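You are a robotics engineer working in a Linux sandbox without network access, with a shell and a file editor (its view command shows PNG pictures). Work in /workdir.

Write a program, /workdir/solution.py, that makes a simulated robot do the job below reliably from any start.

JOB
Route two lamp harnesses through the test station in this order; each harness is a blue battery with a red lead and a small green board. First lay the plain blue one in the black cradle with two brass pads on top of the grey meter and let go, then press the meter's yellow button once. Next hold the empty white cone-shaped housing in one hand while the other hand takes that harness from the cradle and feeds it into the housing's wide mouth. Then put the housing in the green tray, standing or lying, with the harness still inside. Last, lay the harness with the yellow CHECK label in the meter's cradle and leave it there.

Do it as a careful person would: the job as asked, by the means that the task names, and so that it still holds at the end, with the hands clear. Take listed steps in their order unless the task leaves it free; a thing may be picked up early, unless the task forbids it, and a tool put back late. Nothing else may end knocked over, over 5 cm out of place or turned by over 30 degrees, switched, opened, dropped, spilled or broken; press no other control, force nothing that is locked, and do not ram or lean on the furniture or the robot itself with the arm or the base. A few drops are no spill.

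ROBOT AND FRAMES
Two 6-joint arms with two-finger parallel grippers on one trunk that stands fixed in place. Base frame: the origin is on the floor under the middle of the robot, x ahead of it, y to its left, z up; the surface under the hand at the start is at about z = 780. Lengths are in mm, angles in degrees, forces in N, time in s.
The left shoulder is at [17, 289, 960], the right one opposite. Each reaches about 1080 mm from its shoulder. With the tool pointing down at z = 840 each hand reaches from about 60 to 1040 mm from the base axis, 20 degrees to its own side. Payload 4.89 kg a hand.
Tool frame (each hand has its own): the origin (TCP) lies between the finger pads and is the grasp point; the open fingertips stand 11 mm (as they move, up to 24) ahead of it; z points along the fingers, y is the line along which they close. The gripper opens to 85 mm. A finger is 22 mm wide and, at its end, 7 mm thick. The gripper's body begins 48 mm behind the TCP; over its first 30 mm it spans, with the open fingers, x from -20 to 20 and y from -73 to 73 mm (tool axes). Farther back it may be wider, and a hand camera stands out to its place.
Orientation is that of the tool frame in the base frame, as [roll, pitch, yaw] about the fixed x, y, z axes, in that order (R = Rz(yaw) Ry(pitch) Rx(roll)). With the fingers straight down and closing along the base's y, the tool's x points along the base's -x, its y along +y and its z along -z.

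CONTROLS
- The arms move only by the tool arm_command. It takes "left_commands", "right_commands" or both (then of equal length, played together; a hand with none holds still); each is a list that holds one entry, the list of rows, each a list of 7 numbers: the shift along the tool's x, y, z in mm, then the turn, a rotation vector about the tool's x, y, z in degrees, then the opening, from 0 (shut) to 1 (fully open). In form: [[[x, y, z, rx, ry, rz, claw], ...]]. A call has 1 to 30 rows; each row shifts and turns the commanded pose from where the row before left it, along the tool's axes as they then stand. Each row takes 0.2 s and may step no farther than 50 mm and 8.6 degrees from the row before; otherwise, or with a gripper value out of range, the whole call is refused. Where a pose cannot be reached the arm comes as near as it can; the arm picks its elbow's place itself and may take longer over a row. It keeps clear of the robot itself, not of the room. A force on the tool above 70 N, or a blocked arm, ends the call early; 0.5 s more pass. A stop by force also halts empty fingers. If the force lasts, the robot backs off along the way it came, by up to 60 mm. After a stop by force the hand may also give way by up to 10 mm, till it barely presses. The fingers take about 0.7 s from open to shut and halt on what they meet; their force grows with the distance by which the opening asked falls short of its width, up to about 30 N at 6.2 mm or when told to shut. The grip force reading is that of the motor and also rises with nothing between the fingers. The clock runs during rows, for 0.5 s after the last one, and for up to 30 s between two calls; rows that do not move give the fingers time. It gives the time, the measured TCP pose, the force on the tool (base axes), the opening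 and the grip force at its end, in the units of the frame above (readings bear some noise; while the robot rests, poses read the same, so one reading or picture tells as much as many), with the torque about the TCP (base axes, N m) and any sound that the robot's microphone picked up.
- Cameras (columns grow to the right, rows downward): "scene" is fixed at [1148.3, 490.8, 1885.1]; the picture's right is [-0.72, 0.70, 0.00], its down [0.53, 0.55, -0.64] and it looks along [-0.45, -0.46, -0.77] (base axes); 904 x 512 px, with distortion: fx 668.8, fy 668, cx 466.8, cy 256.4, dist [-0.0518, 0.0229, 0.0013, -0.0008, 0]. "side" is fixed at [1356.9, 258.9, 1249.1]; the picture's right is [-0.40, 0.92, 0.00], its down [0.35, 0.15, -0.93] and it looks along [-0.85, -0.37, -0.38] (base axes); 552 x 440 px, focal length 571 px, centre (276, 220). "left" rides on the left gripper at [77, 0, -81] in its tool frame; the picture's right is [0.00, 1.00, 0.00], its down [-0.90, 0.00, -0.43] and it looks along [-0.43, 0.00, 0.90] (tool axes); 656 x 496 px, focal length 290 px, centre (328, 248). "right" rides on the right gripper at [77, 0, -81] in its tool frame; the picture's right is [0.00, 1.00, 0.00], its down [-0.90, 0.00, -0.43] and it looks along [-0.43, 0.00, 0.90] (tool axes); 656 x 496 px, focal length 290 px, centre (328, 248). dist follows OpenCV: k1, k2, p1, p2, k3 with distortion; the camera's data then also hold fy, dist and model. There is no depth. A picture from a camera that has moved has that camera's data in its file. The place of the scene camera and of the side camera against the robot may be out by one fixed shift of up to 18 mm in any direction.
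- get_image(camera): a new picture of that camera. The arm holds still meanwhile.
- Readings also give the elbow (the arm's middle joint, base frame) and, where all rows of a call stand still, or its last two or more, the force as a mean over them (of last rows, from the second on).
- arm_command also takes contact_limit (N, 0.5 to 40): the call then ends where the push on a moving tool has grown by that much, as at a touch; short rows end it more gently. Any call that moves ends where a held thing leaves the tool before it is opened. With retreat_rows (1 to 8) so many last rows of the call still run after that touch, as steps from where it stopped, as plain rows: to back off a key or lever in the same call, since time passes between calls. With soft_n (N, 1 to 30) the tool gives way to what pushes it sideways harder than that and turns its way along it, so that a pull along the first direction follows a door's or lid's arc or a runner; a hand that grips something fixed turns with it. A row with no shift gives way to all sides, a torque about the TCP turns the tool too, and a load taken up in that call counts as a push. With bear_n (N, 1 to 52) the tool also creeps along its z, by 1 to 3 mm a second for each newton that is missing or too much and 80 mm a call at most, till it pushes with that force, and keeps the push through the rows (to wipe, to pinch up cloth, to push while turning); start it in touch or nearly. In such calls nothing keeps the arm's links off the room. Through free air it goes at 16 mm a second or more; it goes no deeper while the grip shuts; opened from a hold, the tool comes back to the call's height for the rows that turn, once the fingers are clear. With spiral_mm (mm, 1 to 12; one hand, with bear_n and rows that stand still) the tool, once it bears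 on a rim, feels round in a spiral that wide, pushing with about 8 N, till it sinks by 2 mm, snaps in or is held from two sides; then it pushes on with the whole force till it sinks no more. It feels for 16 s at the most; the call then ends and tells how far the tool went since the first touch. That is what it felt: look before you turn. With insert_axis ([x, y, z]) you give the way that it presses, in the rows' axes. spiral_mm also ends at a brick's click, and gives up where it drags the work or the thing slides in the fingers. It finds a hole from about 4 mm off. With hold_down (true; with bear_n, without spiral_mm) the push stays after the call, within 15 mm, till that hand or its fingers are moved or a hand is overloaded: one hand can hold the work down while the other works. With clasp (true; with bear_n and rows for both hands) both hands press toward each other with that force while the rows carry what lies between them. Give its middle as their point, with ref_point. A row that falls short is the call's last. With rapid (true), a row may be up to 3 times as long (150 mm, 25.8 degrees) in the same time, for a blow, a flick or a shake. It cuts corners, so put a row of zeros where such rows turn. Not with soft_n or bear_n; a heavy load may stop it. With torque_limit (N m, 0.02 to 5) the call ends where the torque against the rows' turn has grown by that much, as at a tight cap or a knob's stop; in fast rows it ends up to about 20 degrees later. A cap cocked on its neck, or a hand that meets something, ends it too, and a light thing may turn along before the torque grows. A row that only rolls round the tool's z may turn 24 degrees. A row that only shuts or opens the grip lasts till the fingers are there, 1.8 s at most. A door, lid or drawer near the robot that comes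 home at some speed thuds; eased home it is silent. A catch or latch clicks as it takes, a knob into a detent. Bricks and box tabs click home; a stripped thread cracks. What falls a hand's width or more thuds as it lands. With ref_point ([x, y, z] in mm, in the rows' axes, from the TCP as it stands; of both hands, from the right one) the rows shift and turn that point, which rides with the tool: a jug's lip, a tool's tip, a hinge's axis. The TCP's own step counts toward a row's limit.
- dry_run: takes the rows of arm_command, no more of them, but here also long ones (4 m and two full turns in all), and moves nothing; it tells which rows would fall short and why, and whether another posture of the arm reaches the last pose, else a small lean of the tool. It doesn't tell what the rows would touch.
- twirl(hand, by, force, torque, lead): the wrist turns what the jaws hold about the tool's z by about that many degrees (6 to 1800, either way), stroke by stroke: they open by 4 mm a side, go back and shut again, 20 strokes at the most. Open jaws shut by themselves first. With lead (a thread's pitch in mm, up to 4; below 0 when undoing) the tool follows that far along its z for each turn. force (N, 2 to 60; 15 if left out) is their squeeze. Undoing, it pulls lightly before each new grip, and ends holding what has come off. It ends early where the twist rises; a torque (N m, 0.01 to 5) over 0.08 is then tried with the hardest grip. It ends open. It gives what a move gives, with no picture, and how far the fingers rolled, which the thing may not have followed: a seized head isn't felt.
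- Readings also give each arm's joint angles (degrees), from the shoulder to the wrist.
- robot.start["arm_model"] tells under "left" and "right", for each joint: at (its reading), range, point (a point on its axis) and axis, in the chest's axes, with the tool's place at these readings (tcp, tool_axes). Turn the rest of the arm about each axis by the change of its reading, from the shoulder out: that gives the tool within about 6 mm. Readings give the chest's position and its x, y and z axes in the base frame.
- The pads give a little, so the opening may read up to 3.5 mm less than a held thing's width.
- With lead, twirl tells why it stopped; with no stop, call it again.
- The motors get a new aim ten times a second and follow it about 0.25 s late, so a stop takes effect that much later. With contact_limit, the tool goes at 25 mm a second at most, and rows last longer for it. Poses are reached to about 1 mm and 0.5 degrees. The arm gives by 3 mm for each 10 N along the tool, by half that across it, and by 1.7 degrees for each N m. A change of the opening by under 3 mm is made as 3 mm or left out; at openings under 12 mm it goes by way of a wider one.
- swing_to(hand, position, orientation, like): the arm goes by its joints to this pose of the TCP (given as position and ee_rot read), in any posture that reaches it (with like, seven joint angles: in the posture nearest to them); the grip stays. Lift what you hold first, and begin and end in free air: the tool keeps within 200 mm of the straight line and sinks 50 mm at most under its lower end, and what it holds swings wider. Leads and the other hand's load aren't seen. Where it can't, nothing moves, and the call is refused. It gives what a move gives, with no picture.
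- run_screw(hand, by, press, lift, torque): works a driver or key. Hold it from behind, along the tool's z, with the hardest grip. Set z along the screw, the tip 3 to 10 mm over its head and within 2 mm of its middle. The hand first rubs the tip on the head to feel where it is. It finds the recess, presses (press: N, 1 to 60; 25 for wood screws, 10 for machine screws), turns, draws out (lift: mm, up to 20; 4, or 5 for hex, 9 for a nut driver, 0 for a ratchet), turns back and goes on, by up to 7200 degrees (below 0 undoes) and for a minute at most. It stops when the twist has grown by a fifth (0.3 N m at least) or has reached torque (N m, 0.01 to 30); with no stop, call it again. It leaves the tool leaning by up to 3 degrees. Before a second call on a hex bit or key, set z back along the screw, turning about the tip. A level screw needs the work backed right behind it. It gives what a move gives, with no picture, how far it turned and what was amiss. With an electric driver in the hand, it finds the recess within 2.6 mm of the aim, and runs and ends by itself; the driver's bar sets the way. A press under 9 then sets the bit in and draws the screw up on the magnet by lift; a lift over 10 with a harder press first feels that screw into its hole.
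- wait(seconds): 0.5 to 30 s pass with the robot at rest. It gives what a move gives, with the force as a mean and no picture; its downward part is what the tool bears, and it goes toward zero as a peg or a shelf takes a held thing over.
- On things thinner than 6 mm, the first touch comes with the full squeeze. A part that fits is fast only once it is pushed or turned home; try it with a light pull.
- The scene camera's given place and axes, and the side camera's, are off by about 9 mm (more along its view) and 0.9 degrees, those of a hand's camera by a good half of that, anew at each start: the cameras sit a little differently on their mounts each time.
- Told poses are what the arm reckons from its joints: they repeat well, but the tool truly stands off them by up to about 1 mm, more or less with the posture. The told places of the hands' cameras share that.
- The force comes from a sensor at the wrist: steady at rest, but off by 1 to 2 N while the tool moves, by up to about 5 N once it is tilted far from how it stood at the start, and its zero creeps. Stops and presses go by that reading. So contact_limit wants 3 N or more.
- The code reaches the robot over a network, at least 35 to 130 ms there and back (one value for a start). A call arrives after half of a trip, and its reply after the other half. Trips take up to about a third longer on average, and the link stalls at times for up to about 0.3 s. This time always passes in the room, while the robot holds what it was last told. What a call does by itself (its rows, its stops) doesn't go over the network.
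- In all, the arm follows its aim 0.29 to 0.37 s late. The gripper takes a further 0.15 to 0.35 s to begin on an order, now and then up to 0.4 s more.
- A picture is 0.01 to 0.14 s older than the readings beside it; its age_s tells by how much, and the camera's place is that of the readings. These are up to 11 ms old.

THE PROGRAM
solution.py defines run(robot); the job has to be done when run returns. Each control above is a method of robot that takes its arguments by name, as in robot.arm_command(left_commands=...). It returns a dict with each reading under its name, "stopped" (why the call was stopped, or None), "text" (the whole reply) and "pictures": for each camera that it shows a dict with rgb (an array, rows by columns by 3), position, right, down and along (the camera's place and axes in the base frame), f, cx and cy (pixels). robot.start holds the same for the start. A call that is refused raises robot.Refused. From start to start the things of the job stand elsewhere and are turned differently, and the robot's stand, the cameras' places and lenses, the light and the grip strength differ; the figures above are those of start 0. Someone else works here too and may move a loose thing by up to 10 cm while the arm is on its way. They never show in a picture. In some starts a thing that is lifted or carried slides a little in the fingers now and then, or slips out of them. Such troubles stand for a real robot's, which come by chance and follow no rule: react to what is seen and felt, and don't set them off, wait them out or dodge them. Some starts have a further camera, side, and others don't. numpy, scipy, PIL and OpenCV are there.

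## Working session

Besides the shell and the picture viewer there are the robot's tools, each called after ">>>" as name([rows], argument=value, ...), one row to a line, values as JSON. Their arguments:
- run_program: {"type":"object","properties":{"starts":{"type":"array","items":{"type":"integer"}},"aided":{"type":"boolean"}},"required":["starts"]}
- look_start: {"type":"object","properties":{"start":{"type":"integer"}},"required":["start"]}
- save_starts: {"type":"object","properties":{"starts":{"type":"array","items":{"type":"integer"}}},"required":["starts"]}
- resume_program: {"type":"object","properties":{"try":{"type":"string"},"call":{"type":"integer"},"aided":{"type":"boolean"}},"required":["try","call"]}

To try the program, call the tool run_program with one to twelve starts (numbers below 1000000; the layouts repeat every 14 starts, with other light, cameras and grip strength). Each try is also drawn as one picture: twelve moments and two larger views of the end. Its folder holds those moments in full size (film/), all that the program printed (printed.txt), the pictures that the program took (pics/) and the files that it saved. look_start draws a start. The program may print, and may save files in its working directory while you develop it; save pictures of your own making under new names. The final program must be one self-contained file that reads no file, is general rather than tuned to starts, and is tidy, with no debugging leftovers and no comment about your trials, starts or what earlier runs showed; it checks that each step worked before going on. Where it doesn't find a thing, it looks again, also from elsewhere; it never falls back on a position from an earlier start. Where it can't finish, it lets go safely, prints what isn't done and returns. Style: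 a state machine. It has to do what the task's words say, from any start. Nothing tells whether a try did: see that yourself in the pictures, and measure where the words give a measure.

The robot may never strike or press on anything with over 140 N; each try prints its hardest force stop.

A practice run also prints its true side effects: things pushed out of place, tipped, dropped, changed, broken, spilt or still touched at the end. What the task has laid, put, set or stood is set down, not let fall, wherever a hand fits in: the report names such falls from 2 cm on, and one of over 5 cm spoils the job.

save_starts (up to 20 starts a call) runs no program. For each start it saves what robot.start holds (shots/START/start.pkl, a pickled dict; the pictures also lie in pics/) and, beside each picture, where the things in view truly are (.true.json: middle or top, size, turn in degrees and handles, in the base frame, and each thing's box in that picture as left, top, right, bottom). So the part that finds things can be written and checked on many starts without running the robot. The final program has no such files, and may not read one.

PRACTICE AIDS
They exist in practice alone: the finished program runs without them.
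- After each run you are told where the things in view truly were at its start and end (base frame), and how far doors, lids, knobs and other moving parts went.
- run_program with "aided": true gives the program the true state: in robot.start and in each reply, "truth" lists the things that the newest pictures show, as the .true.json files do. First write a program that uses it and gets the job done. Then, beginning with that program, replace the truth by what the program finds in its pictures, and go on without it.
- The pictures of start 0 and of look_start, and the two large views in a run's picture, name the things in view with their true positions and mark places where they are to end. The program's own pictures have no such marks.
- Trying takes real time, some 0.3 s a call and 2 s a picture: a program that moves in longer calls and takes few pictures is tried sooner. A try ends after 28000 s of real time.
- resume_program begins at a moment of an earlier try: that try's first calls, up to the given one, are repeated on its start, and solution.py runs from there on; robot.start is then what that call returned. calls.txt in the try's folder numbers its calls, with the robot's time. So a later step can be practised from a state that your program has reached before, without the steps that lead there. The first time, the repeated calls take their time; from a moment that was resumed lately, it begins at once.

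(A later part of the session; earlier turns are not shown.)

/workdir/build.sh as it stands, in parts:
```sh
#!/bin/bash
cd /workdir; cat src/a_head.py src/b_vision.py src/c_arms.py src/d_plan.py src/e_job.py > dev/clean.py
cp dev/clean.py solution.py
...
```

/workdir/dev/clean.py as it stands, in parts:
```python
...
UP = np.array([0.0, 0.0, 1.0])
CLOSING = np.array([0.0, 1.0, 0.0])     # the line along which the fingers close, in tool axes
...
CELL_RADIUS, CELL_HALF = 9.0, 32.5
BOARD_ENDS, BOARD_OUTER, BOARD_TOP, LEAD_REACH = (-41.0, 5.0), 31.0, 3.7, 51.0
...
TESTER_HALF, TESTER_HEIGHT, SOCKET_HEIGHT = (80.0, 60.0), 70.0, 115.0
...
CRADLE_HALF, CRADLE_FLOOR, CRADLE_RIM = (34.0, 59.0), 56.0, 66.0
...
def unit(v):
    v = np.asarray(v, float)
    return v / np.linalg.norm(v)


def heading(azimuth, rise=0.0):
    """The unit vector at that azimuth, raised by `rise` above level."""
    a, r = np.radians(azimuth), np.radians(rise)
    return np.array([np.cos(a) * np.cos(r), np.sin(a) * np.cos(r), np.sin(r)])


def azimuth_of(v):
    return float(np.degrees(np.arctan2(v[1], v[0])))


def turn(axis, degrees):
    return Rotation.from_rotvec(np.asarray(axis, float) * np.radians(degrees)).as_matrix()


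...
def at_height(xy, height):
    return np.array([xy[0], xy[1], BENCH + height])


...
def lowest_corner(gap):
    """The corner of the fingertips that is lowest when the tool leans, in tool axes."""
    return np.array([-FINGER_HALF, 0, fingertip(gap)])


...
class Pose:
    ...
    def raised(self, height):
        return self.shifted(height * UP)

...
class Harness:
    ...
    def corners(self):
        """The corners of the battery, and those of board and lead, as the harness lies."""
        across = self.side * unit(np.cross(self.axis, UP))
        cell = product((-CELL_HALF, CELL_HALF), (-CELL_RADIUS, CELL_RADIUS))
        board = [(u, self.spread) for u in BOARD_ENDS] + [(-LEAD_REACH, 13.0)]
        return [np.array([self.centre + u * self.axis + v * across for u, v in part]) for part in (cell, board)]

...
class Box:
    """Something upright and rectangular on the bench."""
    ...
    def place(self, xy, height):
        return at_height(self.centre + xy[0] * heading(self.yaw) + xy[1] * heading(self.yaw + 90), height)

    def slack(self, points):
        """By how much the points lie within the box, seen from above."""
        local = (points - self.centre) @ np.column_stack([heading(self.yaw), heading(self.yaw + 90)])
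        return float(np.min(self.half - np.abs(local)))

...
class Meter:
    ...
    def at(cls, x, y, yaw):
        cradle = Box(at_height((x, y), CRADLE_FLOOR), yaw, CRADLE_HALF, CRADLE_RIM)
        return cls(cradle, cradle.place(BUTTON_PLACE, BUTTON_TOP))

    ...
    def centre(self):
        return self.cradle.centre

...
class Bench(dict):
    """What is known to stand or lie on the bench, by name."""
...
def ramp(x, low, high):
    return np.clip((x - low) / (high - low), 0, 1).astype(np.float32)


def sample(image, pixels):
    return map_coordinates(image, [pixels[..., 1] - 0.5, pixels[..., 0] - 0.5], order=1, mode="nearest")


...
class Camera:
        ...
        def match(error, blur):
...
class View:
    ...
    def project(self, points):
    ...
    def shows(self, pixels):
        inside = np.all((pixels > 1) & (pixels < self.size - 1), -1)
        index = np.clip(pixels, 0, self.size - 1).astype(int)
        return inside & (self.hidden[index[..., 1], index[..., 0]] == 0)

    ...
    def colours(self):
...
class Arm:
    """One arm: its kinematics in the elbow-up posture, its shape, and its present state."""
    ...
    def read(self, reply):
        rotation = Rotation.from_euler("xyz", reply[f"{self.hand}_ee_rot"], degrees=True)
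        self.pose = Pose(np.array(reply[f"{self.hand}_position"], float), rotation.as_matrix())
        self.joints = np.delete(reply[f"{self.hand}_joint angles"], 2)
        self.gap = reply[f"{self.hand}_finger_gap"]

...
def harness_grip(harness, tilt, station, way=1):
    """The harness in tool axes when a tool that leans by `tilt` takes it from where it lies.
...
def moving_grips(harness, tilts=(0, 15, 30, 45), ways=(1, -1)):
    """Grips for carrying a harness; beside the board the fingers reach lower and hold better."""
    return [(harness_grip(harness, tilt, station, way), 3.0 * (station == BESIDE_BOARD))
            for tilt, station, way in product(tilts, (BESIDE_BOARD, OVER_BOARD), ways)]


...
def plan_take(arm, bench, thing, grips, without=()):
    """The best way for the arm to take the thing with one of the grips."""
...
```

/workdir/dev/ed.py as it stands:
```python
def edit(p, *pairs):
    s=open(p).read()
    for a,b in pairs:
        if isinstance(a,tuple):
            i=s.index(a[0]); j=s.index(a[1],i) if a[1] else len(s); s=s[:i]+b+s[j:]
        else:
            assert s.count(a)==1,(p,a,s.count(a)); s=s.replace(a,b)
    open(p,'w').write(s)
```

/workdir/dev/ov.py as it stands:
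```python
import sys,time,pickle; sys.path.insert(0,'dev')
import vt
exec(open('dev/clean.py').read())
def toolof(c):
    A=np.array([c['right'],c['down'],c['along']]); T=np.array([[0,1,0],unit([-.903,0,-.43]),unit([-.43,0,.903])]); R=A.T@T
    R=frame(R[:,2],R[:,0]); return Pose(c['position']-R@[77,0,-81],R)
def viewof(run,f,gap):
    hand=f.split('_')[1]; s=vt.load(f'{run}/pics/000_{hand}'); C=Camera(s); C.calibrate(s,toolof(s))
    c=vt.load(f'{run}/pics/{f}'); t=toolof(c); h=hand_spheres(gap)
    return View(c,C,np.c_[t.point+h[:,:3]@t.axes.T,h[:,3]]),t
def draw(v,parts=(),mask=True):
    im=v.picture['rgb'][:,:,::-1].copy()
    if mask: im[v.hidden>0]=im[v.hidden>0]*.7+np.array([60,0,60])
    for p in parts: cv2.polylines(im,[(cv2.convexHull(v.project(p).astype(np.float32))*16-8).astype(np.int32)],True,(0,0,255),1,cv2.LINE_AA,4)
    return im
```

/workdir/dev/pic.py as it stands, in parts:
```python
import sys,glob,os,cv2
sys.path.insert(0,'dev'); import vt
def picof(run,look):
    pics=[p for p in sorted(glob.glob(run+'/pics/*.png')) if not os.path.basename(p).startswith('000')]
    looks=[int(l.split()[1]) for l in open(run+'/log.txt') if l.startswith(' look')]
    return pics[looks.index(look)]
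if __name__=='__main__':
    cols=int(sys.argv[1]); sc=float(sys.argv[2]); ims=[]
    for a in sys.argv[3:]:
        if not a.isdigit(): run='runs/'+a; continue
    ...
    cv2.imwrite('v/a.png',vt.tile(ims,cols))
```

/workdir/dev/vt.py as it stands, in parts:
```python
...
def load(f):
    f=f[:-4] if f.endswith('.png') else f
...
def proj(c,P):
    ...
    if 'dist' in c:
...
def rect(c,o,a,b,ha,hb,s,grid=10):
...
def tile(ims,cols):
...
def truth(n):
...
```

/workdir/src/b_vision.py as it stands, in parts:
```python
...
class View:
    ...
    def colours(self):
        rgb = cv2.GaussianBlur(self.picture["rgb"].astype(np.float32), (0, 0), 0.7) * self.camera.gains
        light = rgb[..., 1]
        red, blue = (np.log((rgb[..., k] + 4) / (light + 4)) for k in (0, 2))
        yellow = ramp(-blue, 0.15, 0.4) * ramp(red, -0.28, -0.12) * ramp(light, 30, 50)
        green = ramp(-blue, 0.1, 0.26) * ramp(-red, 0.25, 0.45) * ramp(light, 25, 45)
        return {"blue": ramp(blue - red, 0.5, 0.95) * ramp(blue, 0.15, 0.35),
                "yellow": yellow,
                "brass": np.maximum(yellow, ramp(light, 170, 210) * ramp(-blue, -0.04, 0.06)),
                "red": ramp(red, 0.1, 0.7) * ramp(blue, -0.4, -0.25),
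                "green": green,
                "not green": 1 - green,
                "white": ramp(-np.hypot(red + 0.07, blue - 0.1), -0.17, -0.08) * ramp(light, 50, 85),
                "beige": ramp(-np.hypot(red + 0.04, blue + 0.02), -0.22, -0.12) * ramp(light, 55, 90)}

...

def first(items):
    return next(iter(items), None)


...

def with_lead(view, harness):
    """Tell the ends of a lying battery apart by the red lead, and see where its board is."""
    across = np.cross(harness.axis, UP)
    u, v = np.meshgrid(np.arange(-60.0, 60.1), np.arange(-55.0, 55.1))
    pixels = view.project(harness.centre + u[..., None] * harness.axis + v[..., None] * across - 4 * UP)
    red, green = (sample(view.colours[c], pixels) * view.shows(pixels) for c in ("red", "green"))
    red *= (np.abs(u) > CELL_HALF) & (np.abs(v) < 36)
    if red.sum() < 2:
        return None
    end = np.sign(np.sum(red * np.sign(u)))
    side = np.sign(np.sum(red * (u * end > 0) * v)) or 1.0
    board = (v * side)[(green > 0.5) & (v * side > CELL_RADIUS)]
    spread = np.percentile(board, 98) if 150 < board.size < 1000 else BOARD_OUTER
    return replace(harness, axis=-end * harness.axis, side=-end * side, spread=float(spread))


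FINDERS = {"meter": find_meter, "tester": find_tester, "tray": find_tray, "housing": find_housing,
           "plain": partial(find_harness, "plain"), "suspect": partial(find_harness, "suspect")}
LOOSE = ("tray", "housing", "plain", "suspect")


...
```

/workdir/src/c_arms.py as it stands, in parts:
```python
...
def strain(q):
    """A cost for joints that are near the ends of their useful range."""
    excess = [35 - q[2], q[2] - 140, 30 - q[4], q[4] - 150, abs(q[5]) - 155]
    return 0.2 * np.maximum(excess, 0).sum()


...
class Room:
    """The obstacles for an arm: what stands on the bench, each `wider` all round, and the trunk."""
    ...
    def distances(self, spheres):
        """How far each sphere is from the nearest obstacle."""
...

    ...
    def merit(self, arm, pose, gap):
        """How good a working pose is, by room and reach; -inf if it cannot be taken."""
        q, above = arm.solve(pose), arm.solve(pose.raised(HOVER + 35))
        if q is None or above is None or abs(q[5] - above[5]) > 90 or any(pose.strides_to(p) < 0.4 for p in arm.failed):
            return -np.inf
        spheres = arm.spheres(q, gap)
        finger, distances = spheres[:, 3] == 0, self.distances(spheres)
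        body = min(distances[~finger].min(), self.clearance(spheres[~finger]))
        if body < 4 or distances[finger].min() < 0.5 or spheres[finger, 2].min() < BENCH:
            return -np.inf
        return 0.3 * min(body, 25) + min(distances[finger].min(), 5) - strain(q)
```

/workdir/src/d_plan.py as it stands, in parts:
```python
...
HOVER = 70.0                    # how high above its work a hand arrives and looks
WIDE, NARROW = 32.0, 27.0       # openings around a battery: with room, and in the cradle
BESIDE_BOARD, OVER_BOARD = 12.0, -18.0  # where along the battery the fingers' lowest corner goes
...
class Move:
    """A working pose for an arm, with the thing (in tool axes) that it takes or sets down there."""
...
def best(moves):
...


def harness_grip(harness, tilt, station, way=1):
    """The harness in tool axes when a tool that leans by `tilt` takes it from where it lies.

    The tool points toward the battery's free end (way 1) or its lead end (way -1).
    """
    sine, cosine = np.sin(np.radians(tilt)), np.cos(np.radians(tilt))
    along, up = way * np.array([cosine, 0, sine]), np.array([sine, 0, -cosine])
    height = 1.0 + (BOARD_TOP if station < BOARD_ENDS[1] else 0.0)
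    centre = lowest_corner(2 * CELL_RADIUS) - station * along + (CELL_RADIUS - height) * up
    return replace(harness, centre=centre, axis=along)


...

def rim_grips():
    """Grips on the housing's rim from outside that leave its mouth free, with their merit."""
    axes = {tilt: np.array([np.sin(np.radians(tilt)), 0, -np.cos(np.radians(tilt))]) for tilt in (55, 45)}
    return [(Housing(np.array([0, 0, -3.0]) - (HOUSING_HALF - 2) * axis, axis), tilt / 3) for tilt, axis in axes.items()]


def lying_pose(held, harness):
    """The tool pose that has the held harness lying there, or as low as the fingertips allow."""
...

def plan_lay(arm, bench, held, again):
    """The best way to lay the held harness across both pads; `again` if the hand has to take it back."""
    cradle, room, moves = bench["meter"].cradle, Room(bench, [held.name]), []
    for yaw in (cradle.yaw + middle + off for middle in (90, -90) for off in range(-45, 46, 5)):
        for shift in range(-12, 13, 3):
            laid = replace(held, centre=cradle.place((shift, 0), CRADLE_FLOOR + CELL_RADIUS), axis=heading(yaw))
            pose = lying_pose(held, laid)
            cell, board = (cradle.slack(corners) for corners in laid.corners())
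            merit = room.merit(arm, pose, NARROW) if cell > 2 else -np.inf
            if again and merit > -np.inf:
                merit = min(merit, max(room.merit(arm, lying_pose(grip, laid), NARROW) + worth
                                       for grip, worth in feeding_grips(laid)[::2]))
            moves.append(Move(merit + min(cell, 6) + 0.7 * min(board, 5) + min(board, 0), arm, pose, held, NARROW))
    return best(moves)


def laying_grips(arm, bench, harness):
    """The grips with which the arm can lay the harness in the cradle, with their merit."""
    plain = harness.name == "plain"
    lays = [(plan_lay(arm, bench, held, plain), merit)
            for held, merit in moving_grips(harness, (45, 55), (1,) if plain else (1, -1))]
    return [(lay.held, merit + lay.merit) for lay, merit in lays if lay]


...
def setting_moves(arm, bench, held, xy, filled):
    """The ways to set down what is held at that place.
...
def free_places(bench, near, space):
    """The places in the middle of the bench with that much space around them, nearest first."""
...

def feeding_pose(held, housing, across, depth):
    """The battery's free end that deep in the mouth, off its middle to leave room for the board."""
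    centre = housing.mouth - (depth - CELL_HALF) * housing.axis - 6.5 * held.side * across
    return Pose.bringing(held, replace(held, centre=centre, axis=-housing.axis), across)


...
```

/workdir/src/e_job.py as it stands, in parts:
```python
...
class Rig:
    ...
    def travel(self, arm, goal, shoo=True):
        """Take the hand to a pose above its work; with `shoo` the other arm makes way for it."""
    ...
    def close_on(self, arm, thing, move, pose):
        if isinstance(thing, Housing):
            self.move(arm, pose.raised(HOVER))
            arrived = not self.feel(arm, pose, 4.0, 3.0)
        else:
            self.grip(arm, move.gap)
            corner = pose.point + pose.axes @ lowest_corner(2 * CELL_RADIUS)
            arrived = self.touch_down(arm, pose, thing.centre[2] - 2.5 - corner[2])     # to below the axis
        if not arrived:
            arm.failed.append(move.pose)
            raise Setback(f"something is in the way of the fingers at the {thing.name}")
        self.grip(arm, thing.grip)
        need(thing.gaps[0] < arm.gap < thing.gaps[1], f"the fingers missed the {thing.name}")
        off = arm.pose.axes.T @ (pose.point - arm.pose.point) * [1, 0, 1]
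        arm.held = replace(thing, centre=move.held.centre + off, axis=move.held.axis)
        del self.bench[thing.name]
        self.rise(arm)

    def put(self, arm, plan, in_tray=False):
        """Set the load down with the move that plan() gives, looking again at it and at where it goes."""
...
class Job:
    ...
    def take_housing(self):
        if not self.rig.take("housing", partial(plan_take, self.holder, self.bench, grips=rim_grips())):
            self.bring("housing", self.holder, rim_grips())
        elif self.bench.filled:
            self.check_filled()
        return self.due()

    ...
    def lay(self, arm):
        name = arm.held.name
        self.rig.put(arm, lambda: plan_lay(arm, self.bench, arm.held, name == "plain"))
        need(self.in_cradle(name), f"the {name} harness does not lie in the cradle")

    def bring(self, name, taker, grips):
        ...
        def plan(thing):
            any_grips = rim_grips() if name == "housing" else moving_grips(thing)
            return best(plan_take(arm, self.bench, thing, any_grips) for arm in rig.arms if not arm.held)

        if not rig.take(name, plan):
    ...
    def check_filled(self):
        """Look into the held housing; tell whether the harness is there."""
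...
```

```bash
cd /workdir; grep -A1 '^ look' runs/016_start426/log.txt | grep -B1 'suspect 0.8[0-9] --' | tail -5; grep -n 'look' runs/016_start426/log.txt | sed -n 17,30p | tr '\n' ' '; cat > dev/crop2.py <<'E'
# crops round a world point: run look x y z ...
import sys; sys.path.insert(0,'dev'); import vt,pic,cv2,numpy as np
ims=[]
for a in sys.argv[1:]:
    run,look,x,y,z=a.split(','); f=pic.picof('runs/'+run,int(look)); c=vt.load(f); P=np.array([x,y,z],float)
    u,v=vt.proj(c,P); r=int(70*c['f']/((P-c['position'])@c['along'])); im=cv2.copyMakeBorder(c['rgb'][:,:,::-1],300,300,300,300,0)
    ims.append(cv2.resize(im[int(v)+300-r:int(v)+300+r,int(u)+300-r:int(u)+300+r],(440,440),interpolation=cv2.INTER_CUBIC))
cv2.imwrite('v/a.png',vt.tile(ims,3))
E
L=$(grep -B1 'housing 0.00 --; suspect 0.86 --' runs/016_start426/log.txt | grep look | tail -2 | head -1 | awk '{print $2}'); L2=$(grep -B1 '^    suspect 0.56 --' runs/016_start426/log.txt | grep look | head -1 | awk '{print $2}'); echo $L $L2; python dev/crop2.py 016_start421,36,996,-20,845 016_start421,40,996,-20,845 016_start424,76,789,107,789 016_start424,78,789,107,789 016_start426,$L,785,217,789 016_start426,$L2,785,217,789
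```

```text
 look 230 right
    tray 0.00 --; housing 0.00 --; suspect 0.85 --
--
 look 254 left
    suspect 0.81 --
68: look 70 left 73: look 73 left 79: look 80 left 84: look 85 right 97: look 101 right 100: look 104 left 107: look 113 left 113: look 121 left 117: look 124 right 120: look 126 right 122: look 127 scene 124: look 129 right 127: look 131 right 130: look 133 right 201 126
```

View /workdir/v/a.png

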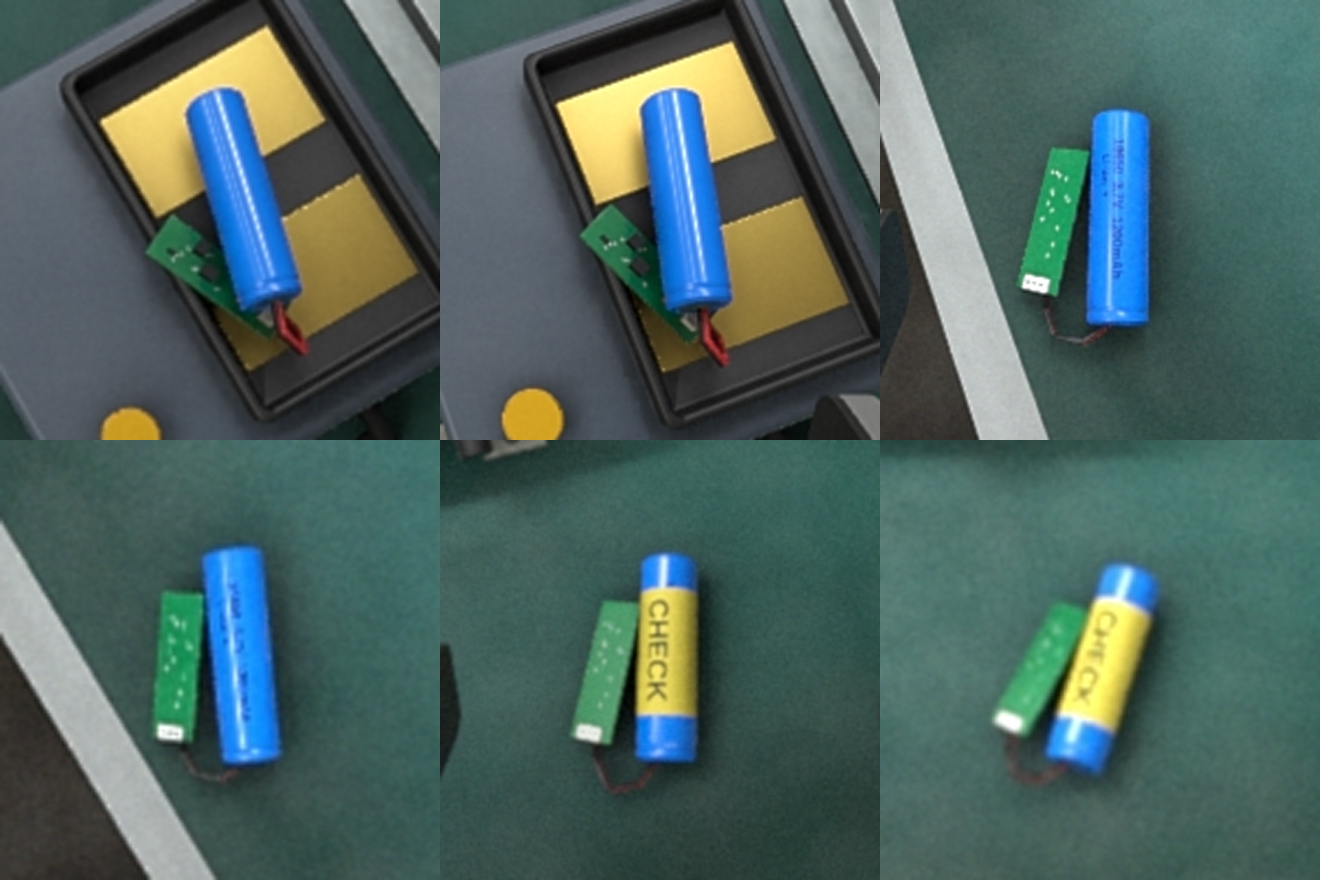

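```bash
cd /workdir; cat > dev/cov.py <<'E'
exec(open('dev/ov.py').read())
s=pickle.load(open('shots/0/start.pkl','rb')); arms=[Arm(s,h) for h in('left','right')]
r=np.random.default_rng(0); res={}
sets={'now':lambda t:moving_grips(t),
 'tilts':lambda t:moving_grips(t,(0,15,30,45,55,65)),
 'stations':lambda t:[(harness_grip(t,a,b,w),0) for a,b,w in product((0,25,45,55,65),(-24,-12,0,12,24),(1,-1))]}
for c in [(905,-20),(955,-20),(1005,-20),(1005,30),(1005,-70)]:
    b=Bench(meter=Meter.at(*c,0),tester=Box(at_height(np.add(c,[-5,270]),0),90,TESTER_HALF,70))
    for mode in('near','any'):
        out={k:[] for k in sets}; bad=[]
        while len(out['now'])<40:
            t=Harness(at_height(np.add(c,[r.normal(-5,9),r.normal(0,10)] if mode=='near' else [r.uniform(-25,25),r.uniform(-40,40)]),65),heading(r.normal(65,20) if mode=='near' else r.uniform(0,360)),'plain')
            if b['meter'].cradle.slack(t.corners()[0])<0: continue
            for k,g in sets.items():
                for gaps in ([27],):
                    out[k].append(any(plan_take(a,b,t,g(t)) for a in arms))
            if not out['stations'][-1]: bad.append((*(t.centre[:2]-c).round(),round(azimuth_of(t.axis)%180)))
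        print(c,mode,{k:round(np.mean(v),2) for k,v in out.items()},[tuple(map(int,x)) for x in bad[:8]])
E
time python dev/cov.py
```

```text
(905, -20) near {'now': np.float64(0.92), 'tilts': np.float64(0.92), 'stations': np.float64(1.0)} []
(905, -20) any {'now': np.float64(0.9), 'tilts': np.float64(0.9), 'stations': np.float64(0.95)} [(-21, 0, 88), (-19, 18, 101)]
(955, -20) near {'now': np.float64(0.72), 'tilts': np.float64(0.9), 'stations': np.float64(0.9)} [(-16, 5, 96), (-16, -1, 94), (-15, -10, 91), (-15, 16, 91)]
(955, -20) any {'now': np.float64(0.78), 'tilts': np.float64(0.88), 'stations': np.float64(0.9)} [(17, 21, 88), (18, -17, 96), (22, -15, 92), (20, -7, 98)]
(1005, -20) near {'now': np.float64(0.32), 'tilts': np.float64(0.6), 'stations': np.float64(0.62)} [(-19, 14, 94), (-12, -16, 84), (-3, 5, 94), (1, 6, 80), (-13, -1, 86), (3, -5, 105), (-2, 5, 81), (4, -24, 83)]
(1005, -20) any {'now': np.float64(0.28), 'tilts': np.float64(0.57), 'stations': np.float64(0.6)} [(-23, 2, 89), (-16, -7, 88), (-7, -18, 83), (-18, 21, 100), (2, 24, 89), (-19, 22, 82), (12, -16, 109), (-3, 4, 98)]
(1005, 30) near {'now': np.float64(0.2), 'tilts': np.float64(0.6), 'stations': np.float64(0.65)} [(6, 1, 76), (4, 12, 93), (0, 5, 78), (-13, 3, 83), (0, 3, 85), (-10, 0, 79), (3, 7, 78), (0, -3, 81)]
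(1005, 30) any {'now': np.float64(0.38), 'tilts': np.float64(0.68), 'stations': np.float64(0.72)} [(-13, -12, 90), (4, -12, 93), (-16, 26, 89), (-12, -25, 101), (4, -11, 93), (17, 0, 77), (-6, 3, 90), (17, -7, 78)]
(1005, -70) near {'now': np.float64(0.55), 'tilts': np.float64(0.75), 'stations': np.float64(0.78)} [(8, 1, 107), (-16, -3, 99), (3, -15, 93), (15, 7, 97), (7, -24, 95), (-2, -12, 85), (9, -10, 88), (-5, -3, 89)]
(1005, -70) any {'now': np.float64(0.32), 'tilts': np.float64(0.45), 'stations': np.float64(0.5)} [(-3, 15, 108), (-3, -20, 101), (4, -12, 91), (2, -19, 90), (-13, 22, 110), (17, 20, 97), (-5, 22, 105), (-15, 25, 95)]
real	0m23.877s
user	0m23.347s
sys	0m0.125s
```

```bash
cd /workdir; cat > dev/tl.py <<'E'
# lead detector on recorded pictures
exec(open('dev/ov.py').read())
import glob,re,pic
def lead(view,h):
    across=np.cross(h.axis,UP); u,v=np.meshgrid(np.arange(-60.,60.1),np.arange(-55.,55.1))
    px=view.project(h.centre+u[...,None]*h.axis+v[...,None]*across-4*UP)
    rgb=cv2.GaussianBlur(view.picture['rgb'].astype(np.float32),(0,0),.7)*view.camera.gains
    red=np.log((rgb[...,0]+4)/(rgb[...,1]+4))
    old=sample(view.colours['red'],px)*view.shows(px)*((abs(u)>CELL_HALF)&(abs(v)<36))
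    a=sample(red,px).astype(np.float32); th=cv2.morphologyEx(a,cv2.MORPH_TOPHAT,np.ones((7,7)))
    new=ramp(th,.15,.5)*view.shows(px)*((abs(u)>CELL_HALF+2)&(abs(u)<55)&(abs(v)<30))
    f=lambda r:(r[u<0].sum(),r[u>0].sum())
    return f(old),f(new),np.sum(new*(u<0)*v)
R=[]
for run in sorted(glob.glob('runs/015_start30[0-7]')+glob.glob('runs/016_start42[1346]')):
    L=open(run+'/log.txt').read().splitlines(); last={}; V={}
    for i,l in enumerate(L):
        if not l.startswith(' look') or 'scene' in l: continue
        j=i+1
        while j<len(L) and L[j].startswith('    '):
            for m in re.finditer(r'(plain|suspect) (0\.\d\d|1.00) (?:\[(.*?)\] az(\S+) el\S+ s(\S+)|--)',L[j]):
                if m[3]: last[m[1]]=Harness(np.array(m[3].split(),float),heading(float(m[4])),m[1],float(m[5]))
                elif not('016' in run and float(m[2])>.55 and m[1] in last): continue
                n=int(l.split()[1])
                if n not in V: V[n]=viewof(run,pic.picof(run,n).split('/')[-1][:-4],85)[0] if len(V)<22 else None
                if V[n]:
                    o,w,s=lead(V[n],last[m[1]]); R.append((run[-3:],n,m[1],bool(m[3]),*o,*w,s*last[m[1]].side))
            j+=1
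for r in R:
    if not r[3] or r[6]<8 or r[7]>r[6]/3 or r[8]<0: print(*[f'{x:.1f}' if isinstance(x,(float,np.floating)) else x for x in r])
A=np.array([r[4:] for r in R if r[3]],float); print(len(A),np.percentile(A,[0,5,50,95,100],axis=0))
E
time python dev/tl.py
```

```text
300 5 plain True 205.4 0.0 25.9 0.1 -12.7
300 5 suspect True 242.4 0.0 32.9 0.0 -66.0
303 5 plain True 149.4 0.0 61.3 12.2 -16.1
306 5 suspect True 167.2 0.0 1.2 0.0 23.9
421 5 plain False 0.0 0.0 0.0 0.5 0.0
421 5 suspect True 214.6 0.0 62.6 0.2 -160.1
421 12 suspect False 0.0 0.0 0.0 0.0 0.0
421 20 suspect False 0.0 0.0 0.0 0.0 0.0
423 17 suspect False 0.0 0.0 0.0 0.8 0.0
423 46 suspect False 0.0 0.0 0.0 0.0 0.0
424 5 plain True 183.0 0.0 50.4 2.4 -47.0
424 5 suspect False 0.0 0.0 0.0 0.0 0.0
424 72 plain True 3.8 0.0 24.0 8.4 359.5
424 76 plain False 1.6 0.0 15.0 2.0 184.6
424 78 plain False 0.0 0.0 7.8 0.9 91.8
424 83 plain False 1.9 0.0 29.1 0.0 270.8
424 85 plain False 0.0 0.0 12.2 0.0 120.7
424 90 plain False 1.2 0.0 26.1 0.2 260.9
424 92 plain False 0.0 0.0 11.1 0.0 108.8
424 97 plain False 0.0 0.0 22.8 0.0 239.7
424 99 plain False 0.0 0.0 10.3 0.0 145.6
424 105 plain False 0.4 0.0 24.8 0.7 218.2
424 107 plain False 0.0 0.0 6.5 0.0 66.0
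426 5 plain True 182.8 0.0 7.4 0.0 28.8
426 10 suspect False 0.0 0.0 3.8 0.0 -55.3
426 40 suspect False 0.0 0.0 0.0 0.0 0.0
426 124 suspect False 0.8 0.0 58.6 0.3 803.2
426 126 suspect False 0.0 0.0 28.5 0.0 354.7
426 131 suspect False 0.1 0.0 57.1 0.0 665.0
426 133 suspect False 0.0 0.0 25.5 0.0 232.7
426 138 suspect False 0.5 0.0 55.6 0.0 675.0
426 140 suspect False 0.4 0.0 42.4 0.0 416.0
426 145 suspect False 0.3 0.0 46.7 0.2 610.5
426 147 suspect False 0.0 0.0 29.8 0.0 303.0
156 [[   3.8    0.     1.2    0.  -160.1]
 [   8.6    0.    15.8    0.    39.8]
 [ 118.1    0.    86.7    0.  1155.1]
 [ 216.5    3.   192.4   10.7 2969. ]
 [ 244.5    4.   209.2   21.  3304.1]]
real	0m58.365s
user	0m57.458s
sys	0m0.551s
```

```bash
cd /workdir; awk '/\*\* drop/,/^PICK_SUS/' runs/016_start425/log.txt | cut -c1-170; awk '/\*\* drop/,/^PICK_SUS/' runs/016_start427/log.txt | cut -c1-170
```

```text
** drop ('drop', 'STOW', 'housing', 0.3) [592.6 -27.4 912.6]
!! Setback('the housing slipped from the right hand')
RECOVER
  grip left 36.8 36.7 0.1
  grip right 71.8 72.4 0.0
  at right [ 565.1  -76.5 1011.9] az60 q [ 17.  11. 102. 124.  80. 138.]
 look 74 right
    housing 0.77 [549.1 -34.3 802.3] az-176 el16
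TAKE_HOUSING
  at right [516.4 -36.3 879.1] az-20 q [ 34.  22. 111. 146. 106.  24.]
 look 76 right
    tray 0.18 --; housing 0.81 [547.4 -35.6 802.3] az-175 el16; suspect 0.48 --
  feel right {'contact_limit': 4.0} at [516.1 -37.4 810. ] goal [515.8 -38.6 809.1] F [ 0.5  0.1 -0.1] None [] 166.8
  grip right 59.5 63.4 16.2
 look 81 right
    held housing [-26.4   0.   17.8] -> [-26.1   0.   17.9] turn 0.0 gap 63.4
    blue in 0.231
STOW
  at right [ 426.  -207.3  884.8] az45 q [  4.  -4. 143. 153.  78. -40.]
 look 83 right
    held housing [-26.1   0.   17.9] -> [-26.1   0.   17.9] turn 0.0 gap 63.4
    tray 0.28 --; suspect 0.66 --
    tray there 1.0
  feel right {'contact_limit': 6.0} at [ 424.9 -207.8  828.1] goal [ 424.8 -207.3  826.9] F [ 0.3  0.7 -0.1] None [] 178.4
  feel right {'contact_limit': 3.0} at [ 425.3 -207.8  815.7] goal [ 424.8 -207.3  806.9] F [0.1 0.8 0.2] stopped in row 12 (right hand): the force on the tool change [] 
 look 90 right
    housing 0.79 [ 443.9 -183.   806.3] az-137 el16
    blue in 0.453
PICK_SUSPECT
** drop ('drop', 'STOW', 'housing', 0.9) [401.4   2.6 911.1]
!! Setback('the housing slipped from the left hand')
RECOVER
  grip left 71.2 71.2 0.0
  grip right 37.2 37.2 0.0
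  at left [ 440.1   42.1 1012.1] az-135 q [ 24.   7. 102. 104.  76.  68.]
 look 119 left
    housing 0.74 [419.3   9.3 806.3] az151 el16
TAKE_HOUSING
  at left [391.6  24.8 882.9] az-53 q [ 31.   9. 132. 160.  82.   8.]
 look 121 left
    tray 1.00 --; housing 0.87 [419.3   8.  806.3] az149 el16; suspect 0.00 --
  feel left {'contact_limit': 4.0} at [392.2  23.9 813.6] goal [392.   23.9 813.1] F [ 0.6 -0.1 -0.2] None [] 253.5
  grip left 59.5 64.0 11.0
 look 126 left
    held housing [-27.4   0.   17.5] -> [-27.4   0.   17.5] turn 0.0 gap 64.0
    blue in 0.154
STOW
  at left [387.    3.4 884. ] az-15 q [ 41.  12. 126. 155.  98.  24.]
 look 128 left
    held housing [-27.4   0.   17.5] -> [-27.4   0.   17.5] turn 0.0 gap 64.0
    tray 0.49 --; suspect 0.75 [640.8 222.1 789. ] az-0 el0 s1 w43
    tray there 1.0
  feel left {'contact_limit': 6.0} at [386.5   3.5 825.9] goal [386.3   3.  826.1] F [ 0.1 -0.6 -0.5] None [] 264.2
  feel left {'contact_limit': 3.0} at [385.8   4.  814.9] goal [386.3   3.  806.1] F [-0.5 -0.2  0.8] stopped in row 10 (left hand): the force on the tool changed [] 266.
 look 135 left
    housing 0.86 [416.9   0.1 806.3] az164 el16
    blue in 0.437
PICK_SUSPECT
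```

```bash
cd /workdir; python dev/pic.py 3 0.8 016_start425 74 81 90 016_start427 119 126 135
```

```text
74 runs/016_start425/pics/095_right.png
81 runs/016_start425/pics/104_right.png
90 runs/016_start425/pics/114_right.png
119 runs/016_start427/pics/147_left.png
126 runs/016_start427/pics/155_left.png
135 runs/016_start427/pics/165_left.png
```

View /workdir/v/a.png

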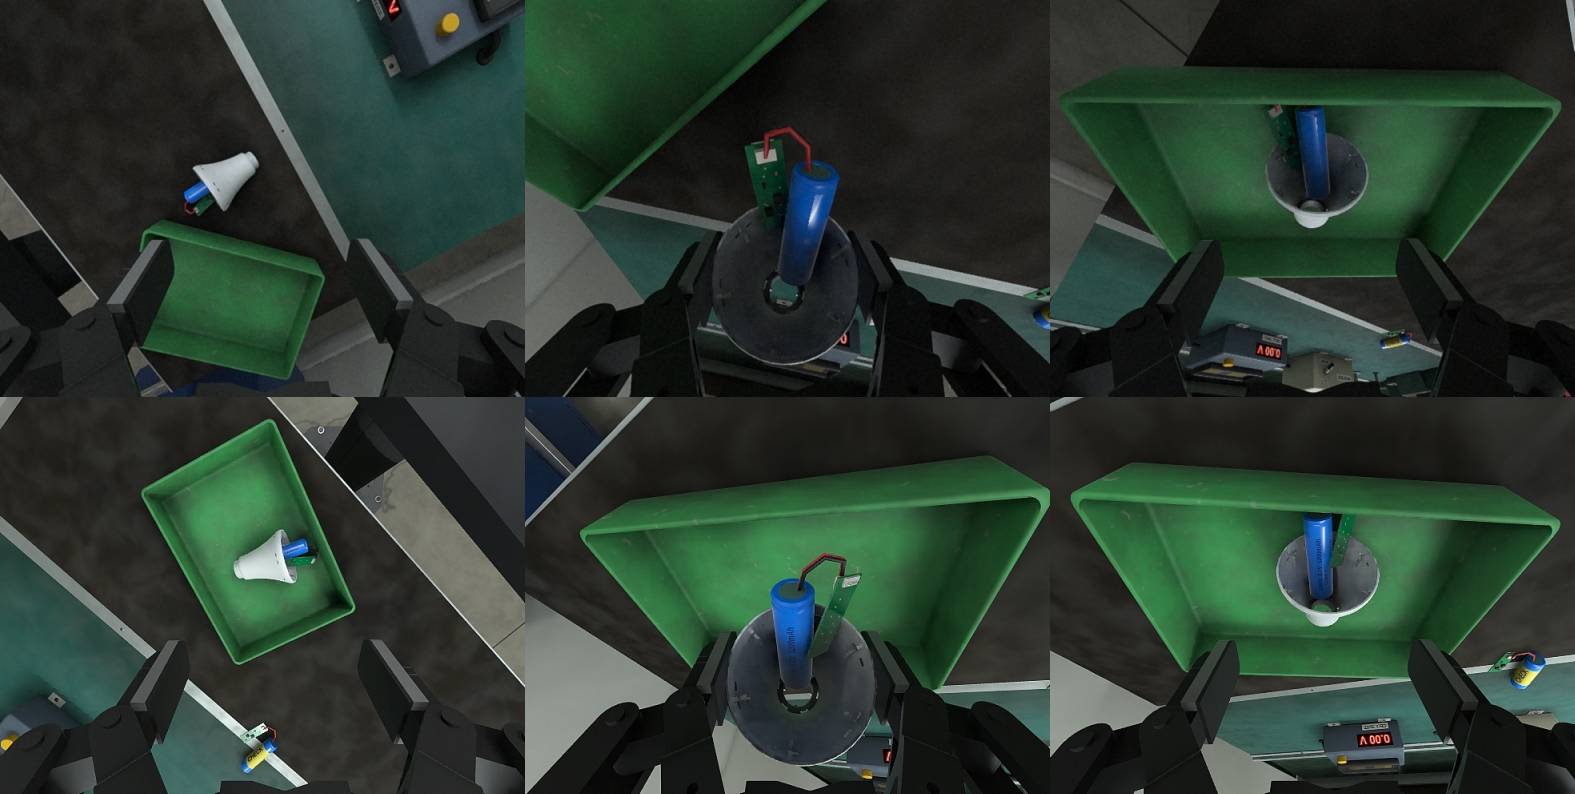

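```bash
cd /workdir; python - <<'E'
import sys; sys.path.insert(0,'dev')
from ed import edit
edit('src/b_vision.py',
('''                "red": ramp(red, 0.1, 0.7) * ramp(blue, -0.4, -0.25),
''','''                "red": ramp(red, 0.1, 0.7) * ramp(blue, -0.4, -0.25),
                "redness": ramp(red, -1, 1),
'''),
(("def with_lead","FINDERS = "),'''def with_lead(view, harness):
    """Tell the ends of a lying battery apart by the red lead, and see where its board is."""
    across = np.cross(harness.axis, UP)
    u, v = np.meshgrid(np.arange(-55.0, 55.1), np.arange(-55.0, 55.1))
    pixels = view.project(harness.centre + u[..., None] * harness.axis + v[..., None] * across - 4 * UP)
    red, redness, green = (sample(view.colours[c], pixels) for c in ("red", "redness", "green"))
    # With its dark side up, the lead is only a thin line that is redder than what lies around it.
    line = ramp(cv2.morphologyEx(redness, cv2.MORPH_TOPHAT, np.ones((7, 7))), 0.08, 0.25)
    lead = np.maximum(red, line) * view.shows(pixels) * (np.abs(u) > CELL_HALF + 1) * (np.abs(v) < 32)
    balance = np.sum(lead * np.sign(u))
    if abs(balance) < 4 + 0.3 * lead.sum():
        return None
    end = np.sign(balance)
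    side = np.sign(np.sum(lead * (u * end > 0) * v)) or 1.0
    board = (v * side)[(green * view.shows(pixels) > 0.5) & (v * side > CELL_RADIUS)]
    spread = np.percentile(board, 98) if 150 < board.size < 1000 else BOARD_OUTER
    return replace(harness, axis=-end * harness.axis, side=-end * side, spread=float(spread))


'''))
edit('src/c_arms.py',
("        return 0.3 * min(body, 25) + min(distances[finger].min(), 5) - strain(q)",
 "        return 0.3 * min(body, 25) + min(distances[finger].min(), 5) - max(strain(q), strain(above))"),
("    excess = [35 - q[2], q[2] - 140,","    excess = [35 - q[2], 2 * (22 - q[2]), q[2] - 140,"))
edit('src/d_plan.py',
(("def harness_grip","def rim_grips"),'''def harness_grip(harness, tilt, station, way=1, skew=0, aside=0):
    """The harness in tool axes when a tool that leans by `tilt` takes it from where it lies.

    The tool points toward the battery's free end (way 1) or its lead end (way -1).  It may be turned
    by `skew` and stand off by `aside`; the closing fingers then draw the battery into line.
    """
    sine, cosine = np.sin(np.radians(tilt)), np.cos(np.radians(tilt))
    up = np.array([sine, 0, -cosine])
    along = turn(up, skew) @ np.array([cosine, 0, sine]) * way
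    height = 1.0 + (BOARD_TOP if station < BOARD_ENDS[1] else 0.0)
    centre = lowest_corner(2 * CELL_RADIUS) - station * along + (CELL_RADIUS - height) * up + aside * CLOSING
    return replace(harness, centre=centre, axis=along)


def feeding_grips(harness):
    """Grips that leave the battery's free end standing out of the fingers, with their merit."""
    return [(harness_grip(harness, tilt, OVER_BOARD), -abs(tilt - 45) / 2) for tilt in (45, 40, 50, 55)]


def moving_grips(harness, tilts=(0, 15, 30, 45, 55), ways=(1, -1)):
    """Grips for carrying a harness; beside the board the fingers reach lower and hold better."""
    return [(harness_grip(harness, tilt, station, way), 3.0 * (station == BESIDE_BOARD))
            for tilt, station, way in product(tilts, (BESIDE_BOARD, OVER_BOARD), ways)]


def awkward_grips(harness):
    """Grips for a harness that lies against a wall, or at an angle that the arm cannot take up."""
    return [(harness_grip(harness, tilt, station, way, skew, aside), -abs(skew) / 2 - abs(aside) - abs(station) / 10)
            for tilt, station, way, skew, aside
            in product((0, 30, 45, 55), (-22, -8, 8, 22), (1, -1), (0, -12, 12, -24, 24), (0, -5, 5))]


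'''),
(("def plan_lay","def laying_grips"),'''def plan_lay(arm, bench, held, again, slope=0):
    """The best way to lay the held harness across both pads; `again` if the hand has to take it back.

    With a slope, one end touches down first and the other sinks as the fingers open.
    """
    cradle, room, moves = bench["meter"].cradle, Room(bench, [held.name]), []
    for yaw in (cradle.yaw + middle + off for middle in (90, -90) for off in range(-45, 46, 5)):
        for shift in range(-12, 13, 3):
            laid = replace(held, centre=cradle.place((shift, 0), CRADLE_FLOOR + CELL_RADIUS), axis=heading(yaw))
            axis = heading(yaw, slope)
            pose = lying_pose(held, replace(laid, centre=laid.centre + CELL_HALF * abs(axis[2]) * UP, axis=axis))
            cell, board = (cradle.slack(corners) for corners in laid.corners())
            merit = room.merit(arm, pose, NARROW) if cell > 2 else -np.inf
            if again and merit > -np.inf:
                merit = min(merit, max(room.merit(arm, lying_pose(grip, laid), NARROW) + worth
                                       for grip, worth in feeding_grips(laid)))
            merit += min(cell, 6) + 0.7 * min(board, 5) + min(board, 0) - abs(slope)
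            moves.append(Move(merit, arm, pose, held, NARROW))
    return best(moves)


'''),
('''def feeding_pose(''','''def plan_righting(arm, bench):
    """A place over which the arm can hold the housing upright."""
    return best(move for xy in free_places(bench, arm.pose.point, 55)[:6]
                for move in setting_moves(arm, bench, arm.held, xy, filled=False))


def feeding_pose('''))
edit('src/e_job.py',
('''        arm.held = replace(thing, centre=move.held.centre + off, axis=move.held.axis)
''','''        arm.held = replace(thing, centre=move.held.centre * [1, 0, 1] + off, axis=unit(move.held.axis * [1, 0, 1]))
'''),
('''        elif self.bench.filled:
            self.check_filled()
''','''        elif self.bench.filled:     # a harness that has slid toward the mouth goes back in
            move = plan_righting(self.holder, self.bench)
            if move:
                self.rig.travel(self.holder, move.pose.raised(HOVER))
            self.check_filled()
'''),
('''        self.rig.put(arm, lambda: plan_lay(arm, self.bench, arm.held, name == "plain"))
''','''        self.rig.put(arm, lambda: first(filter(None, (plan_lay(arm, self.bench, arm.held, name == "plain", slope)
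                                                      for slope in (0, -5, 5, -10, 10)))))
'''),
('''            any_grips = rim_grips() if name == "housing" else moving_grips(thing)
            return best(plan_take(arm, self.bench, thing, any_grips) for arm in rig.arms if not arm.held)
''','''            choices = [rim_grips()] if name == "housing" else [moving_grips(thing), awkward_grips(thing)]
            return first(filter(None, (best(plan_take(arm, self.bench, thing, choice) for arm in rig.arms if not arm.held)
                                       for choice in choices)))
'''))
s=open('src/b_vision.py').read()
s=s.replace('''def first(items):
    return next(iter(items), None)''','''def first(items):
    """The first item that is not None, or None."""
    return next((item for item in items if item is not None), None)''')
open('src/b_vision.py','w').write(s)
edit('src/e_job.py',
('''first(filter(None, (plan_lay(arm, self.bench, arm.held, name == "plain", slope)
                                                      for slope in (0, -5, 5, -10, 10)))))''','''first(plan_lay(arm, self.bench, arm.held, name == "plain", slope)
                                        for slope in (0, -5, 5, -10, 10)))'''),
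('''first(filter(None, (best(plan_take(arm, self.bench, thing, choice) for arm in rig.arms if not arm.held)
                                       for choice in choices)))''','''first(best(plan_take(arm, self.bench, thing, choice) for arm in rig.arms if not arm.held)
                         for choice in choices)'''))
s=open('dev/cov.py').read()
s=s.replace("'tilts':lambda t:moving_grips(t,(0,15,30,45,55,65)),","").replace("[(harness_grip(t,a,b,w),0) for a,b,w in product((0,25,45,55,65),(-24,-12,0,12,24),(1,-1))]","awkward_grips(t)")
open('dev/cov.py','w').write(s)
E
./build.sh hook; (python dev/mock.py 0 14 > v/mock0.txt 2>&1 &); time python dev/cov.py; cat v/mock0.txt
```

```text
1638 solution.py
(905, -20) near {'now': np.float64(0.92), 'stations': np.float64(1.0)} []
(905, -20) any {'now': np.float64(0.9), 'stations': np.float64(1.0)} []
(955, -20) near {'now': np.float64(0.9), 'stations': np.float64(1.0)} []
(955, -20) any {'now': np.float64(0.88), 'stations': np.float64(1.0)} []
(1005, -20) near {'now': np.float64(0.55), 'stations': np.float64(1.0)} []
(1005, -20) any {'now': np.float64(0.5), 'stations': np.float64(1.0)} []
(1005, 30) near {'now': np.float64(0.5), 'stations': np.float64(1.0)} []
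(1005, 30) any {'now': np.float64(0.62), 'stations': np.float64(1.0)} []
(1005, -70) near {'now': np.float64(0.7), 'stations': np.float64(1.0)} []
(1005, -70) any {'now': np.float64(0.32), 'stations': np.float64(0.98)} [(18, 2, 98)]
0   [12] r0/45 r75/45 Hl-80 [-18] r75/45 l-0/19 [12] r0/45 r75/45 sim 126s calls 58 sep 6 cpu 6s  
1   Hl-80 [12] r0/45 r50/45 [-18] r50/45 l75/19 [12] r0/45 r45/45 sim 128s calls 59 sep 6 cpu 5s  
2   [12] r0/45 r50/45 Hl-60 [-18] r50/45 l-45/19 [12] r0/45 r45/45 sim 133s calls 60 sep 6 cpu 5s  
3   Hl-80 [12] r0/45 r75/45 [-18] r75/45 l-0/19 [12] r0/45 r75/45 sim 132s calls 59 sep 6 cpu 7s  
4   [12] r0/55 r50/55 Hl-70 [-18] r50/45 l90/19 [12] r0/55 r50/55 sim 137s calls 60 sep 6 cpu 5s  
5   [12] l0/45 l-85/45 Hr80 [-18] l-85/45 r-45/19 [12] r0/45 r75/45 sim 125s calls 58 sep 6 cpu 7s  
6   [12] r0/45 r55/45 Hl60 [-18] r55/45 l-0/19 [12] r0/45 r65/45 sim 144s calls 62 sep 6 cpu 6s  
7   [12] r0/45 r85/45 Hl-80 [-18] r85/45 l75/19 [12] r0/45 r75/45 sim 129s calls 59 sep 6 cpu 8s  
8   [12] r0/45 r50/45 Hr40 r60/55 Hl-60 [-18] r50/45 l120/19 [12] r0/45 r45/45 sim 151s calls 69 sep 6 cpu 5s  
9   [12] r0/45 r55/45 Hl-80 [-18] r55/45 l105/19 [12] r0/45 r65/45 sim 127s calls 59 sep 6 cpu 6s  
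10   [12] r0/45 r90/45 Hl-90 [-18] r90/45 l-60/19 [12] r0/45 r75/45 sim 130s calls 59 sep 6 cpu 7s  
11   [12] r0/45 r60/45 Hl-60 [-18] r60/45 l30/19 [12] r0/45 r75/45 sim 126s calls 57 sep 6 cpu 6s  
12   [12] r0/45 r50/45 Hl-70 [-18] r50/45 l-15/19 [12] r0/45 r45/45 sim 129s calls 59 sep 6 cpu 4s  
13   [12] r0/45 r50/45 Hl-80 [-18] r50/45 l-0/19 [12] r0/45 r45/45 sim 129s calls 58 sep 6 cpu 4s  
ran 13
real	1m24.897s
user	1m24.193s
sys	0m0.040s
```

View /workdir/runs/015_start302/film.png

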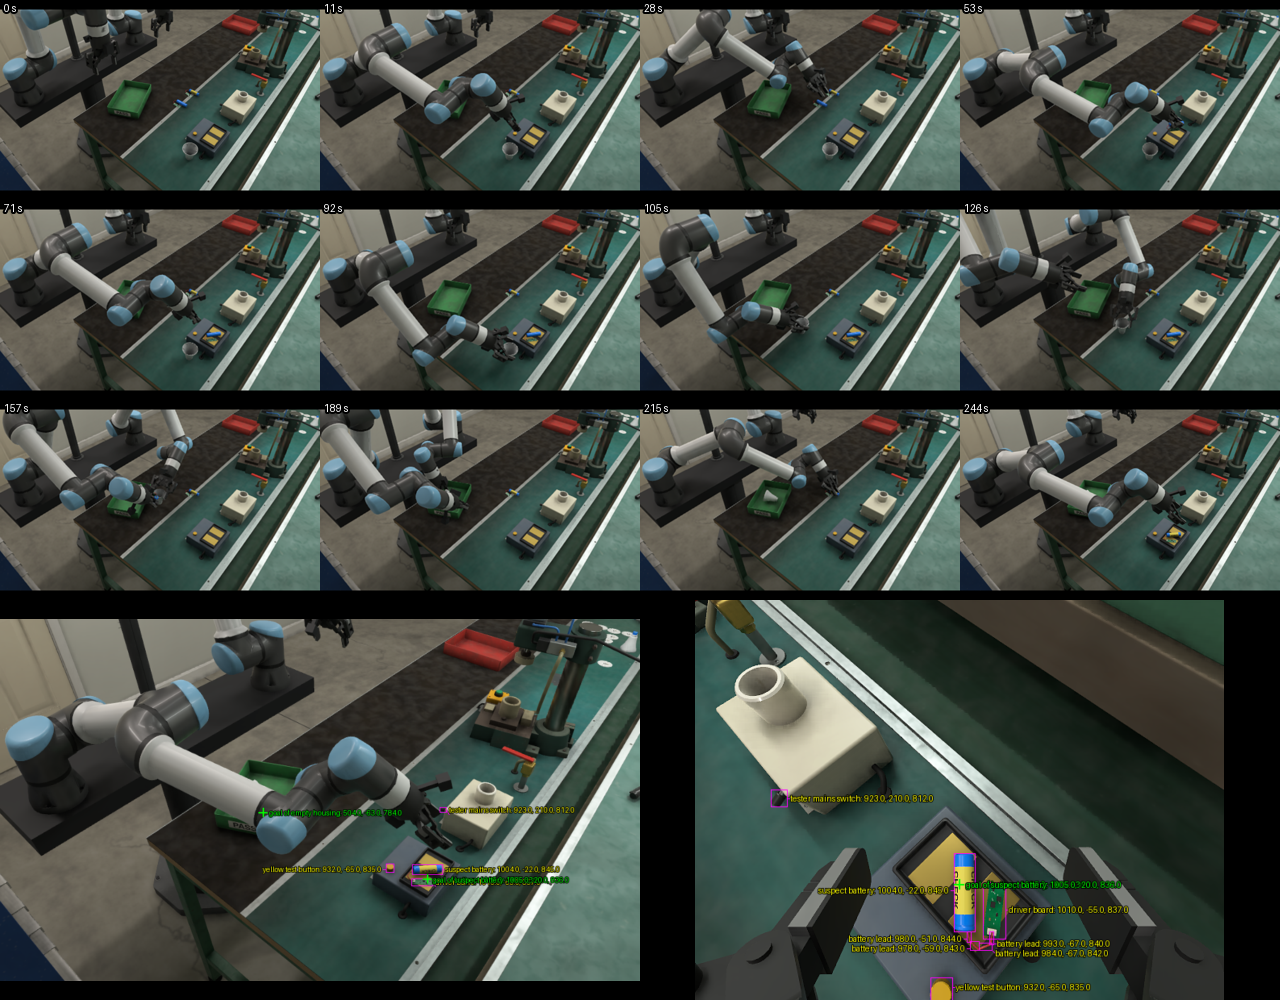

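```bash
cd /workdir; cat > dev/disp.py <<'E'
import sys,re; sys.path.insert(0,'dev'); import vt,pic,cv2,numpy as np
ims=[]
for run in sys.argv[1:]:
    run='runs/'+run; n=int(run.split('start')[1]); c0=vt.truth(n%14)['cradle']; st=''
    for l in open(run+'/log.txt'):
        if re.match(r'[A-Z_]+$',l): st=l.strip()
        if l.startswith(' look'):
            c=vt.load(pic.picof(run,int(l.split()[1]))); P=c0+[-104,0,-30]; u,v=vt.proj(c,P)
            if c['position'][0]<P[0]-60 and 20<u<636 and 20<v<330:
                im=vt.rect(c,P,[0,-1,0],[0,0,-1],75,30,2,0); cv2.putText(im,f'{n} {st}',(2,12),0,.45,(255,255,255)); ims.append(im)
cv2.imwrite('v/a.png',vt.tile(ims,5))
E
python dev/disp.py 015_start302 015_start310 015_start307 015_start300
```

```text
(no output)
```

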